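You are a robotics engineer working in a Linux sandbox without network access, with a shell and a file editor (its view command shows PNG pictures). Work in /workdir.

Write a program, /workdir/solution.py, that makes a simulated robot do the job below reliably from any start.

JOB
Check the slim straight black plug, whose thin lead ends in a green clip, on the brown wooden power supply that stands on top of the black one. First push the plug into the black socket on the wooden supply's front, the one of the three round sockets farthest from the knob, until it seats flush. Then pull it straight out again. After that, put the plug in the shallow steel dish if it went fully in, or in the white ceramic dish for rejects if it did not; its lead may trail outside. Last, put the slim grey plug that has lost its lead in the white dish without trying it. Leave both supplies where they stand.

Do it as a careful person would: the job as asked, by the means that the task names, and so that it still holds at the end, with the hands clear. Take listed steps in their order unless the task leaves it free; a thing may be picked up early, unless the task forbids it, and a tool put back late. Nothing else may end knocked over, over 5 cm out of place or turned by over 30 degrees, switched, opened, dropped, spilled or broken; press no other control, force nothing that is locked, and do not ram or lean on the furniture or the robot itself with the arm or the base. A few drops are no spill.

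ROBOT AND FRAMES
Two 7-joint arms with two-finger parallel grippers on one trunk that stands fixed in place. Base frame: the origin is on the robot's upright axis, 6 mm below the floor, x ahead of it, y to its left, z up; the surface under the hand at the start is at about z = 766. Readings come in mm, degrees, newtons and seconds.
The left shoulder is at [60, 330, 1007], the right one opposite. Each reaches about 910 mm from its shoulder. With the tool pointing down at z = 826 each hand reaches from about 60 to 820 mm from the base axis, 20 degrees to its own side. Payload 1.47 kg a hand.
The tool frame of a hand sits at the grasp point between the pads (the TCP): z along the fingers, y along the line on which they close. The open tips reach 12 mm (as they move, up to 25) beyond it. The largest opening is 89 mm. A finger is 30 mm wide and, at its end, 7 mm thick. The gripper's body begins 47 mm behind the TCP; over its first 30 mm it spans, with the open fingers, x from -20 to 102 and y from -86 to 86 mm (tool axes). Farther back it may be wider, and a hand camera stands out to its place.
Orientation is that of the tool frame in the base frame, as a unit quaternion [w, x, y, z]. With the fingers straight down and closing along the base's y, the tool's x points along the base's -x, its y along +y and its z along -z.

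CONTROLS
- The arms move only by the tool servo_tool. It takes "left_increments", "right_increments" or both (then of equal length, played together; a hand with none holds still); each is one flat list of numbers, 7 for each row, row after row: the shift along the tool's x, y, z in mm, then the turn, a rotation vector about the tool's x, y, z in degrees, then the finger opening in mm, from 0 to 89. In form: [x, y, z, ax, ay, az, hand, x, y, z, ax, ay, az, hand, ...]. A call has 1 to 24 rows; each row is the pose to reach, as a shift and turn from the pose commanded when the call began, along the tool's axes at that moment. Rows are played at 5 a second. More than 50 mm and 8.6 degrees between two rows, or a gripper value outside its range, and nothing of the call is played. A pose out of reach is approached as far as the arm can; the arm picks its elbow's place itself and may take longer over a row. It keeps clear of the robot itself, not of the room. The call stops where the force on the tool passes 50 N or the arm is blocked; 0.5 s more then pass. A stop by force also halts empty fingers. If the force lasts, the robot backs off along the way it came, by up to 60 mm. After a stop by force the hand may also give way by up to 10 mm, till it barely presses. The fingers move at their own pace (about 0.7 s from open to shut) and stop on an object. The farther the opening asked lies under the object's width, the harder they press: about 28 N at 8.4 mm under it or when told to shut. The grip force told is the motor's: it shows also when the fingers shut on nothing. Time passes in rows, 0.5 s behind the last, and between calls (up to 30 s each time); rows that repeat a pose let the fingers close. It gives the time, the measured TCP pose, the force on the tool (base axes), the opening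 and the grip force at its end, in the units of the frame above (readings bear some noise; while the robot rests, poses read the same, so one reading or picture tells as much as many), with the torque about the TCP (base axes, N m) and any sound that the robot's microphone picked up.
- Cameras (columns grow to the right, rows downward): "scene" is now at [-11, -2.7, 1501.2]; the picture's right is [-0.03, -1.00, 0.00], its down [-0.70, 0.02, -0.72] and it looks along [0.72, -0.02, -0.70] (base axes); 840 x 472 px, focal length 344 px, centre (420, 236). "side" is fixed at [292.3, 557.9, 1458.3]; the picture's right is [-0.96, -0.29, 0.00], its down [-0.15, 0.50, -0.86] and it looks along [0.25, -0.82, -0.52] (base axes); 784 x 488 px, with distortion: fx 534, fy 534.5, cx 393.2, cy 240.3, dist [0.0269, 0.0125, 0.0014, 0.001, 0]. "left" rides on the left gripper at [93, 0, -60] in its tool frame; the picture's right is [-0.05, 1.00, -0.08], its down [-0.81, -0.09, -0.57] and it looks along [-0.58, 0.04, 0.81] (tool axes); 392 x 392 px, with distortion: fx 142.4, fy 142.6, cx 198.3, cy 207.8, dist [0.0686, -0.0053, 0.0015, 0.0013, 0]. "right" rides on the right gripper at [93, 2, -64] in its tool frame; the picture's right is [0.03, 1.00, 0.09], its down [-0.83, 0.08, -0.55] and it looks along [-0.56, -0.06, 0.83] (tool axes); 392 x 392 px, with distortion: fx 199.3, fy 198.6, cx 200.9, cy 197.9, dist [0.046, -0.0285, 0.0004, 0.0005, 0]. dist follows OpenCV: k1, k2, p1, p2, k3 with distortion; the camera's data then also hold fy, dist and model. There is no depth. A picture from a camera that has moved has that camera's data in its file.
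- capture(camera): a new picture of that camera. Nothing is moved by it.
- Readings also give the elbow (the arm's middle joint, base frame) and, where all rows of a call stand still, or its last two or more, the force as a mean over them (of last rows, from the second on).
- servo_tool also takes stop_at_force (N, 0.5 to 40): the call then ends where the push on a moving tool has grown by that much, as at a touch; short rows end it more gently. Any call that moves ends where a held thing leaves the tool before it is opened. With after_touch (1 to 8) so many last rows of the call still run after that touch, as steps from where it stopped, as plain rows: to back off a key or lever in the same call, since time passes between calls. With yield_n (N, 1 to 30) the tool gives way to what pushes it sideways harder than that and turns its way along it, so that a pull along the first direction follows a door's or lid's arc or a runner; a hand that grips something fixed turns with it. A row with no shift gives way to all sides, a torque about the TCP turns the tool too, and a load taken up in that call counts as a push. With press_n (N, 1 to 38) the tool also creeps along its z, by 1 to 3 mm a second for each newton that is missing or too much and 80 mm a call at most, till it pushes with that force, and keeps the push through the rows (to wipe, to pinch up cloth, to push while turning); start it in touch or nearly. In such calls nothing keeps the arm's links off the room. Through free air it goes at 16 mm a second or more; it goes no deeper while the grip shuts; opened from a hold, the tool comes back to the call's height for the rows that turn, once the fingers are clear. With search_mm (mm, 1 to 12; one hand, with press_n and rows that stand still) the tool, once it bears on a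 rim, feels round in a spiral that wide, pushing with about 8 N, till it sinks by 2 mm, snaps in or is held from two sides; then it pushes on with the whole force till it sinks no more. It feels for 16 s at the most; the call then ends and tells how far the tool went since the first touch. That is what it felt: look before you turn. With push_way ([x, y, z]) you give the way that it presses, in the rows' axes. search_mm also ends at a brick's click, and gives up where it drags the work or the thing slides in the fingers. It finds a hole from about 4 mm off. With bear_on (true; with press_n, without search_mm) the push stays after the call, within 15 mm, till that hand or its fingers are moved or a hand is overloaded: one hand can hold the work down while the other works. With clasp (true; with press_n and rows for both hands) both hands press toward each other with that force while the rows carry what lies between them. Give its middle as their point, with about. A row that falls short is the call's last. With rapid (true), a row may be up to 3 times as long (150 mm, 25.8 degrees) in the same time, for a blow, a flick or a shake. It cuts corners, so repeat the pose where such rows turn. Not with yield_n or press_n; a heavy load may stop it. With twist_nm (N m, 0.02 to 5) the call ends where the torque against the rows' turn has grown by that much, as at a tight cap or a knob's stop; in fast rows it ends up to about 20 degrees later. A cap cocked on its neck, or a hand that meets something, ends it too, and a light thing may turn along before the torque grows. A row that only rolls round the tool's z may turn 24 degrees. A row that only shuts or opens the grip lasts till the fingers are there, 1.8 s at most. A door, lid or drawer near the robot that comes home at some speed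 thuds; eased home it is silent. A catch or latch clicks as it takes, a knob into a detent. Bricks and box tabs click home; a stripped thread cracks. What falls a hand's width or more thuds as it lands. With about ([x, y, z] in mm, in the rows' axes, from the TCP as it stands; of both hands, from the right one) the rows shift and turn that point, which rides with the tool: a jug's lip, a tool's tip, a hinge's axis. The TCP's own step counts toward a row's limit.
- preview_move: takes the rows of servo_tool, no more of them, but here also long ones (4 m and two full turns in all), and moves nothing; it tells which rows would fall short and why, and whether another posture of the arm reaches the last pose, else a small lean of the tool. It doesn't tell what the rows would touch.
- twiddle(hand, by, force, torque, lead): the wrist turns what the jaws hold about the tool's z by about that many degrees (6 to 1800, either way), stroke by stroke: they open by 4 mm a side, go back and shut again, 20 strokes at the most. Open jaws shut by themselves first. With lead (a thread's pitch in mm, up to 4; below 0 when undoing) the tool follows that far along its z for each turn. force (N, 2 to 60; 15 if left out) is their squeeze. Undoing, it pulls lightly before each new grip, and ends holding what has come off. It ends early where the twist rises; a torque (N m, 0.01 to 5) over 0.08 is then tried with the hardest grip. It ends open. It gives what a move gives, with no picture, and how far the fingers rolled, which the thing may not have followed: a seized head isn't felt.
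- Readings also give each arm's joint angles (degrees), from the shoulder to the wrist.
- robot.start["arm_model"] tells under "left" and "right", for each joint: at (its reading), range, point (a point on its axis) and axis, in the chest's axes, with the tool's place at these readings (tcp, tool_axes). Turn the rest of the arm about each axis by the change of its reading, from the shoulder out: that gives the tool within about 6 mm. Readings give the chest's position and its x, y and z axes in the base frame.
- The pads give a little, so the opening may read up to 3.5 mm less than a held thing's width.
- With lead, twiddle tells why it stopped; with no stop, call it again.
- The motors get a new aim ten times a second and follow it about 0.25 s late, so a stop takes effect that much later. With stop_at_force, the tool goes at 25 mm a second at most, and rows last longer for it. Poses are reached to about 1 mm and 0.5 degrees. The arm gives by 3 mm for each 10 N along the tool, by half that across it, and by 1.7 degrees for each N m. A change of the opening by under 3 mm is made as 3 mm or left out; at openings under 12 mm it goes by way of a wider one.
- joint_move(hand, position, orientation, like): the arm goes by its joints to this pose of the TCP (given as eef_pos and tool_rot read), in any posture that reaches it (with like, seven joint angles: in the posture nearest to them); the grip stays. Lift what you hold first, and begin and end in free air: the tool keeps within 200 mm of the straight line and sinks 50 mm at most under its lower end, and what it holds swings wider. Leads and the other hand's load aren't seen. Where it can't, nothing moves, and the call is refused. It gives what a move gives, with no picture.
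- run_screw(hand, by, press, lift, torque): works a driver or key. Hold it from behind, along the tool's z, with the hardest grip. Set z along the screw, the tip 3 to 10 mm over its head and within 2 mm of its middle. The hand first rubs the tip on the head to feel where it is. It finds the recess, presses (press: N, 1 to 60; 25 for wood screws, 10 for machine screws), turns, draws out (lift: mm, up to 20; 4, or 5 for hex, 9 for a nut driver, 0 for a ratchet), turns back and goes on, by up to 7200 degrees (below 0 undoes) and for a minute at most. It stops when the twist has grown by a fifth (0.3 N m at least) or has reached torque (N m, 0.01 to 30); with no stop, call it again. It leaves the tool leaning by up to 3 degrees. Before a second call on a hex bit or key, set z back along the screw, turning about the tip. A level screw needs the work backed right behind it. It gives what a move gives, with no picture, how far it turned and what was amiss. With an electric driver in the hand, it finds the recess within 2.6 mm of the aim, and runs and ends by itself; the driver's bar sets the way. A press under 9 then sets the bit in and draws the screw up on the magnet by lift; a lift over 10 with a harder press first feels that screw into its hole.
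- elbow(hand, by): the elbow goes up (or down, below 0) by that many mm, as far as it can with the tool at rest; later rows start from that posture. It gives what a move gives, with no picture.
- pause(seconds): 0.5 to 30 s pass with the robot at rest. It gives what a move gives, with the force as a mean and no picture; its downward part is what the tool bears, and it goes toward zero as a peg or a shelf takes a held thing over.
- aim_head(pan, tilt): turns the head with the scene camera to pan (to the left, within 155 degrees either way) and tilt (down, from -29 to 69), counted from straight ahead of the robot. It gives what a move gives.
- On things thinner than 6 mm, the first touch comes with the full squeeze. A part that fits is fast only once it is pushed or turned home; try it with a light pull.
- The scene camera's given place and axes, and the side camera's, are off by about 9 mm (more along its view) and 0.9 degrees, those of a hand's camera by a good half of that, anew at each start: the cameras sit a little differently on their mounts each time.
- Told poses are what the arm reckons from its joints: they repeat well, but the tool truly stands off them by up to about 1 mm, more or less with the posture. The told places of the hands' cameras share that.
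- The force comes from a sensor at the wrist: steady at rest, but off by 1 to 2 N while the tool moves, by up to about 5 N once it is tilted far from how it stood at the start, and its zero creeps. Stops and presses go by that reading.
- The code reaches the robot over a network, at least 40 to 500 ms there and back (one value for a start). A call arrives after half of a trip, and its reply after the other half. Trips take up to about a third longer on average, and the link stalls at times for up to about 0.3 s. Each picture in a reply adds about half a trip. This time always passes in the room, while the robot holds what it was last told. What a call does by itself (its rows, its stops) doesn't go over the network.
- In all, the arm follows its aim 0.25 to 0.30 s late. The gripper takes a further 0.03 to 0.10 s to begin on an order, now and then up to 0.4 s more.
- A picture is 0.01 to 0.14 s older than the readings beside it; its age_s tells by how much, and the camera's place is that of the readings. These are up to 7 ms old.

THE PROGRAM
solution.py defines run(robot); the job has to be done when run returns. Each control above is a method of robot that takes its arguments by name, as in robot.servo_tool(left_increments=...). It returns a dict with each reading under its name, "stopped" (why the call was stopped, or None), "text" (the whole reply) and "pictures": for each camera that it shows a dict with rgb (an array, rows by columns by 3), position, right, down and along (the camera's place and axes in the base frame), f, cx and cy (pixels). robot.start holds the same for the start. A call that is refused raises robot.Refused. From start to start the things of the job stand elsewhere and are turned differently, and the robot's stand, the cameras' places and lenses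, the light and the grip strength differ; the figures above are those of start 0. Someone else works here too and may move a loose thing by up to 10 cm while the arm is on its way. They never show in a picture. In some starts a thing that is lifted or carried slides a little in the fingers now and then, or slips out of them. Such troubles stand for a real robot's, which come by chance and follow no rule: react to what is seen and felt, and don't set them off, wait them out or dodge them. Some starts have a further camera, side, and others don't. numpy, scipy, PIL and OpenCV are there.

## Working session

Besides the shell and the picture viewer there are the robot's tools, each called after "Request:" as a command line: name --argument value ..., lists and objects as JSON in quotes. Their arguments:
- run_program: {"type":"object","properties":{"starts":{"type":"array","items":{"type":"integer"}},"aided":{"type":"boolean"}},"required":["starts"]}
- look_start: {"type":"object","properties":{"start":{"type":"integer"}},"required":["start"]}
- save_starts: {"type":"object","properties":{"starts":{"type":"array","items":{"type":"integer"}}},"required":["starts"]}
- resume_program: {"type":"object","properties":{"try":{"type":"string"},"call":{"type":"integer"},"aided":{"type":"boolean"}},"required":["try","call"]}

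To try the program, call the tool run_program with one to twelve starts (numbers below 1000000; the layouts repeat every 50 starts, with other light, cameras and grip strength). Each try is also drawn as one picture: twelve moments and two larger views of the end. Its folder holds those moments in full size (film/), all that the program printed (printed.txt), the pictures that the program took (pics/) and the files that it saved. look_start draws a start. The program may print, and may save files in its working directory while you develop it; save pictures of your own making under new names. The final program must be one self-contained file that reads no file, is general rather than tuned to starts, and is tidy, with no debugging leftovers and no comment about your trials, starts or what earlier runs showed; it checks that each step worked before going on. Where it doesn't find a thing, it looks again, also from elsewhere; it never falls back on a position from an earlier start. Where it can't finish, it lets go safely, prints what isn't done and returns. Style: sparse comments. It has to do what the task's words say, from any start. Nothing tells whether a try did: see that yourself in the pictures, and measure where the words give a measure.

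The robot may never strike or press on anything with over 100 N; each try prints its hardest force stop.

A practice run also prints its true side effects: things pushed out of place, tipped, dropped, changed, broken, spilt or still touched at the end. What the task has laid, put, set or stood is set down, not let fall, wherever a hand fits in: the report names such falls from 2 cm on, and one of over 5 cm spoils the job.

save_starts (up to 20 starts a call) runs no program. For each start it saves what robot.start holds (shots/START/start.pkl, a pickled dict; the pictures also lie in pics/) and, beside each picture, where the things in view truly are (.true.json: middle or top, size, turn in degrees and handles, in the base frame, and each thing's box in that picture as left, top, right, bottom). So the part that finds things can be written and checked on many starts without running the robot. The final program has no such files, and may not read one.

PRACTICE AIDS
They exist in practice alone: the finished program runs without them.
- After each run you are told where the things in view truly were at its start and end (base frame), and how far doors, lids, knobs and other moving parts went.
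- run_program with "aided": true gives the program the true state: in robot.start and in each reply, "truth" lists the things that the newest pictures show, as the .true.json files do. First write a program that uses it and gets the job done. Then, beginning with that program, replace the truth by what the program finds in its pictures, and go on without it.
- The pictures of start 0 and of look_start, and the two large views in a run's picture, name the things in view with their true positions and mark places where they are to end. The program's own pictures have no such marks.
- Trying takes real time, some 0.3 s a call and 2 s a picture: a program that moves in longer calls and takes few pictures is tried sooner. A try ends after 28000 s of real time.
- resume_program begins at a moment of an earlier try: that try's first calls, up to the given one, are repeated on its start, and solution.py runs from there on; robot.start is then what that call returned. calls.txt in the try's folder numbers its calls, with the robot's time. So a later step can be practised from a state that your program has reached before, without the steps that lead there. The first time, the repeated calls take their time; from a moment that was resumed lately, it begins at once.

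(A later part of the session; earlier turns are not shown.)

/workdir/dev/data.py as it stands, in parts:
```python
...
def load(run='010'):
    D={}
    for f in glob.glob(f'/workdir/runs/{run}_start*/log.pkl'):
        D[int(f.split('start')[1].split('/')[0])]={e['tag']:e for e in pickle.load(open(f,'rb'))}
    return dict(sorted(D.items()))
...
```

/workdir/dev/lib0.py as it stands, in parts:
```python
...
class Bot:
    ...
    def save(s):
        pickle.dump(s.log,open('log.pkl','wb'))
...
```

```bash
cd /workdir && cmp solution.py runs/046_start49/solution.py && echo same; grep -nE "open\(|pickle|trace|truth|peek" solution.py; python - <<'E'
import glob,pickle,numpy as np
from PIL import Image
rows=[]
for r in ('044_start24','044_start28','046_start41'):
    fs=sorted(glob.glob(f'runs/{r}/pics/*right.png'))
    print(r,len(fs),[f.split('/')[-1] for f in fs[24:27]])
    sel=[fs[25],fs[26],fs[27],fs[-10],fs[-9]]
    rows.append(np.hstack([np.array(Image.open(f).convert('RGB').resize((300,300))) for f in sel]))
im=np.vstack(rows); Image.fromarray((255*(im/255)**0.7).astype('uint8')).save('dev/o.png')
for r in ('041_start302','041_start309','042_start301'):
    L=pickle.load(open(f'runs/{r}/log.pkl','rb'))
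    for e in L:
        if e['tag']=='pushed':
            t=e['T']['straight black plug']; print(r,{k:v for k,v in t.items() if k not in('box','size','name')})
E
```

```text
same
044_start24 36 ['145_right.png', '150_right.png', '155_right.png']
044_start28 36 ['143_right.png', '148_right.png', '153_right.png']
046_start41 36 ['137_right.png', '141_right.png', '147_right.png']
041_start302 {'centre': [773.0, -37.0, 913.0], 'yaw': -87.0, 'tilt': 90, 'foot_top_z': [906.0, 919.0], 'n': 74}
041_start309 {'centre': [715.0, -49.0, 918.0], 'yaw': -96.0, 'tilt': 90, 'foot_top_z': [911.0, 924.0], 'n': 106}
042_start301 {'centre': [737.0, -30.0, 917.0], 'yaw': -91.0, 'tilt': 91, 'foot_top_z': [912.0, 922.0], 'n': 184}
```

View /workdir/dev/o.png

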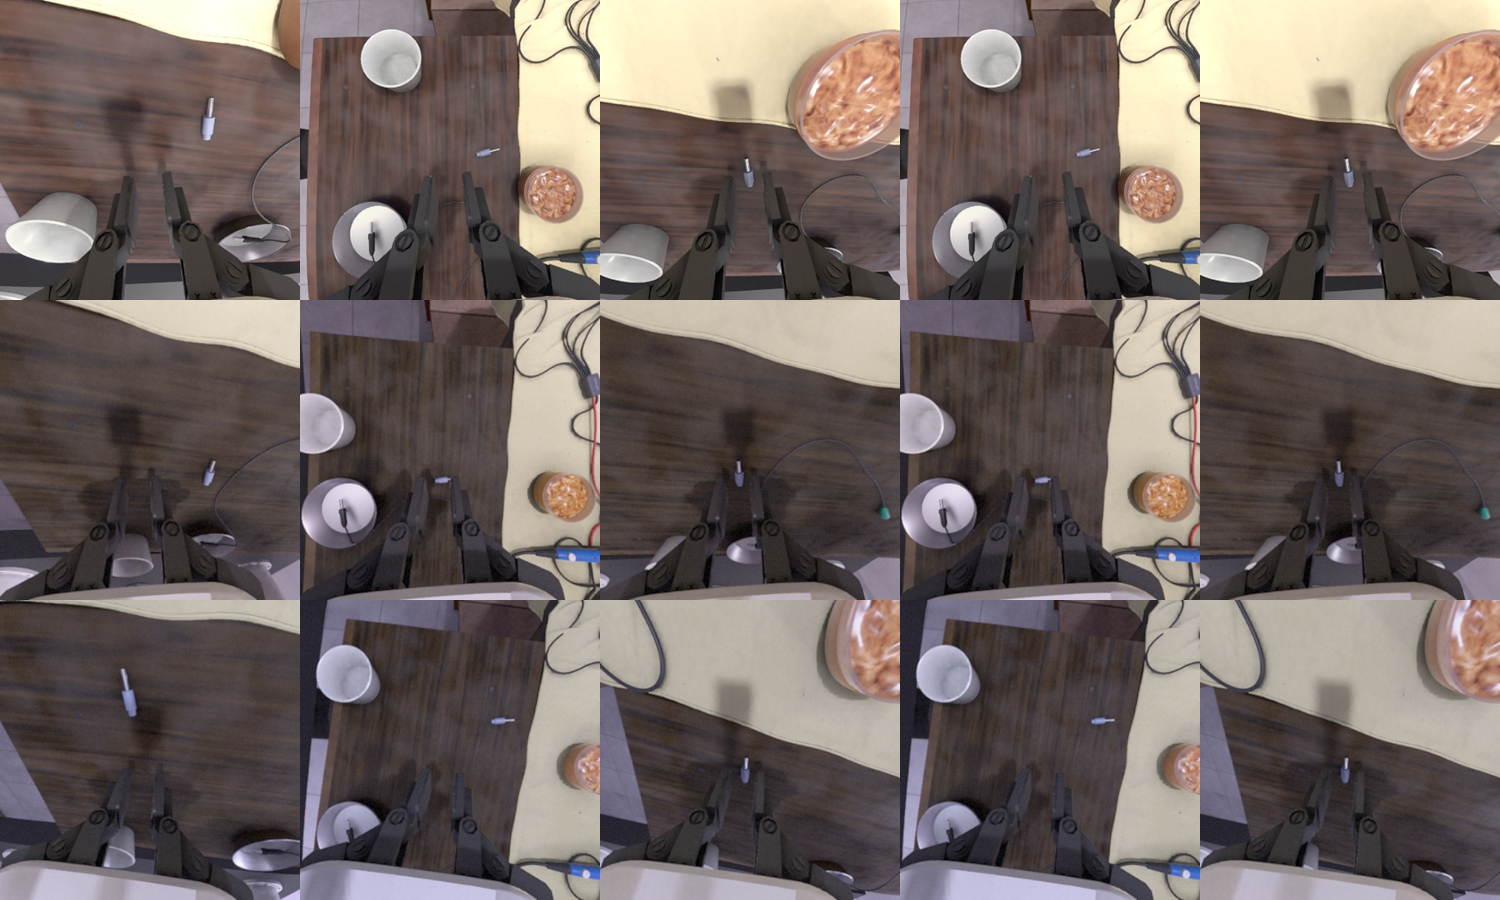

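```bash
cd /workdir && python - <<'E'
import glob,pickle,numpy as np
out=[]
for f in sorted(glob.glob('runs/04[12]_start*/log.pkl')):
    for e in pickle.load(open(f,'rb')):
        if e['tag']=='pushed':
            t=e['T']['straight black plug']; w=e['T']['wooden power supply']
            a=np.radians(w['yaw']+90); d=(np.array(w['centre'])-t['centre'])[:2]@[np.cos(a),np.sin(a)]
            out.append(round(float(d-86-2.8-(20.5-14.5)),1))
print('gap body to socket face, mm:',out)
E
python -c "import solution"; wc -l solution.py
```

```text
gap body to socket face, mm: [0.1, 2.0, 1.3, 1.3, 0.6, 1.2, 0.9, 0.9, 0.8, 1.2, 1.2]
1008 solution.py
```

```bash
cd /workdir && python - <<'E'
import glob,pickle,numpy as np,cv2
ims=[]
for f in sorted(glob.glob('runs/04[12]_start*/log.pkl')):
    for e in pickle.load(open(f,'rb')):
        if e['tag']=='pushed' and len(ims)<4:
            p=e['pic']; d=np.array(e['T']['straight black plug']['centre'])+[6,0,0]-p['position']
            u=int(p['cx']+p['f']*(d@p['right'])/(d@p['along'])); v=int(p['cy']+p['f']*(d@p['down'])/(d@p['along']))
            c=p['rgb'][v-40:v+40,u-40:u+40]
            ims.append(cv2.resize((255*(c/255)**0.55).astype('uint8'),(400,400),interpolation=cv2.INTER_CUBIC))
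cv2.imwrite('dev/o.png',np.hstack(ims)[...,::-1])
E
grep -h -B3 -A3 "heard: snap" runs/043_start312/trace.txt runs/043_start300/trace.txt | cut -c1-120
```

```text
[75 p19 t181] feed 1.4 [10.96  0.47 -0.66] [-16.4  -2.6   1.1] [ 3.6  0.4 22.5] 7.2
[76 p19 t183] feed 1.4 [11.28  0.78 -0.85] [-20.   -2.7   1.5] [ 3.8  0.3 22.2] 7.2
[77 p19 t184] feed 1.4 [11.48  0.72 -0.81] [-21.5  -2.4   1. ] [ 4.2  0.1 22.4] 7.2
[78 p19 t185]    >> servo_tool heard: snap
[78 p19 t185] feed 1.4 [12.72  0.7  -0.81] [-20.4  -1.4   1.4] [ 4.2  0.2 22.1] 7.2
[79 p19 t186] feed -2 [12.77  0.71 -0.87] [-15.9   0.3   0.3] [ 3.9  0.3 22.4] 7.2
[80 p19 t188] feed -2 [12.76  0.63 -0.69] [-10.9   2.   -0.4] [ 3.5  0.3 22.4] 7.2
--
[70 p19 t169] feed 1.4 [11.24  0.06 -0.07] [-3.8  0.1  1.1] [ 0.5  1.  21.7] 7.3
[71 p19 t171] feed 1.4 [11.23  0.34 -0.15] [-5.5  0.1  0.5] [ 0.5  1.  21.5] 7.3
[72 p19 t172] feed 1.4 [11.33  0.35 -0.15] [-8.  -0.7  1.1] [ 0.7  0.8 21.6] 7.3
[73 p19 t173]    >> servo_tool heard: snap
[73 p19 t173] feed 1.4 [12.46  0.55 -0.14] [-10.2  -1.    1.7] [ 1.   0.8 21.6] 7.3
[74 p19 t174] feed -2 [12.36  0.54 -0.14] [-4.8  1.3 -0.4] [ 0.7  1.  21.6] 7.3
[77 p19 t181] panel touch 3.69
```

View /workdir/dev/o.png

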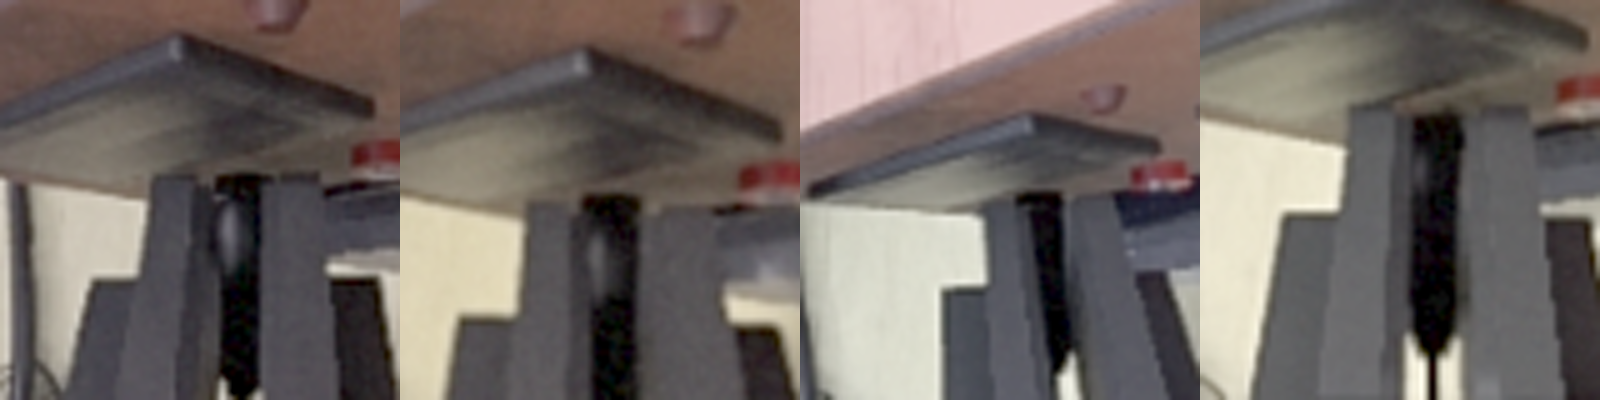

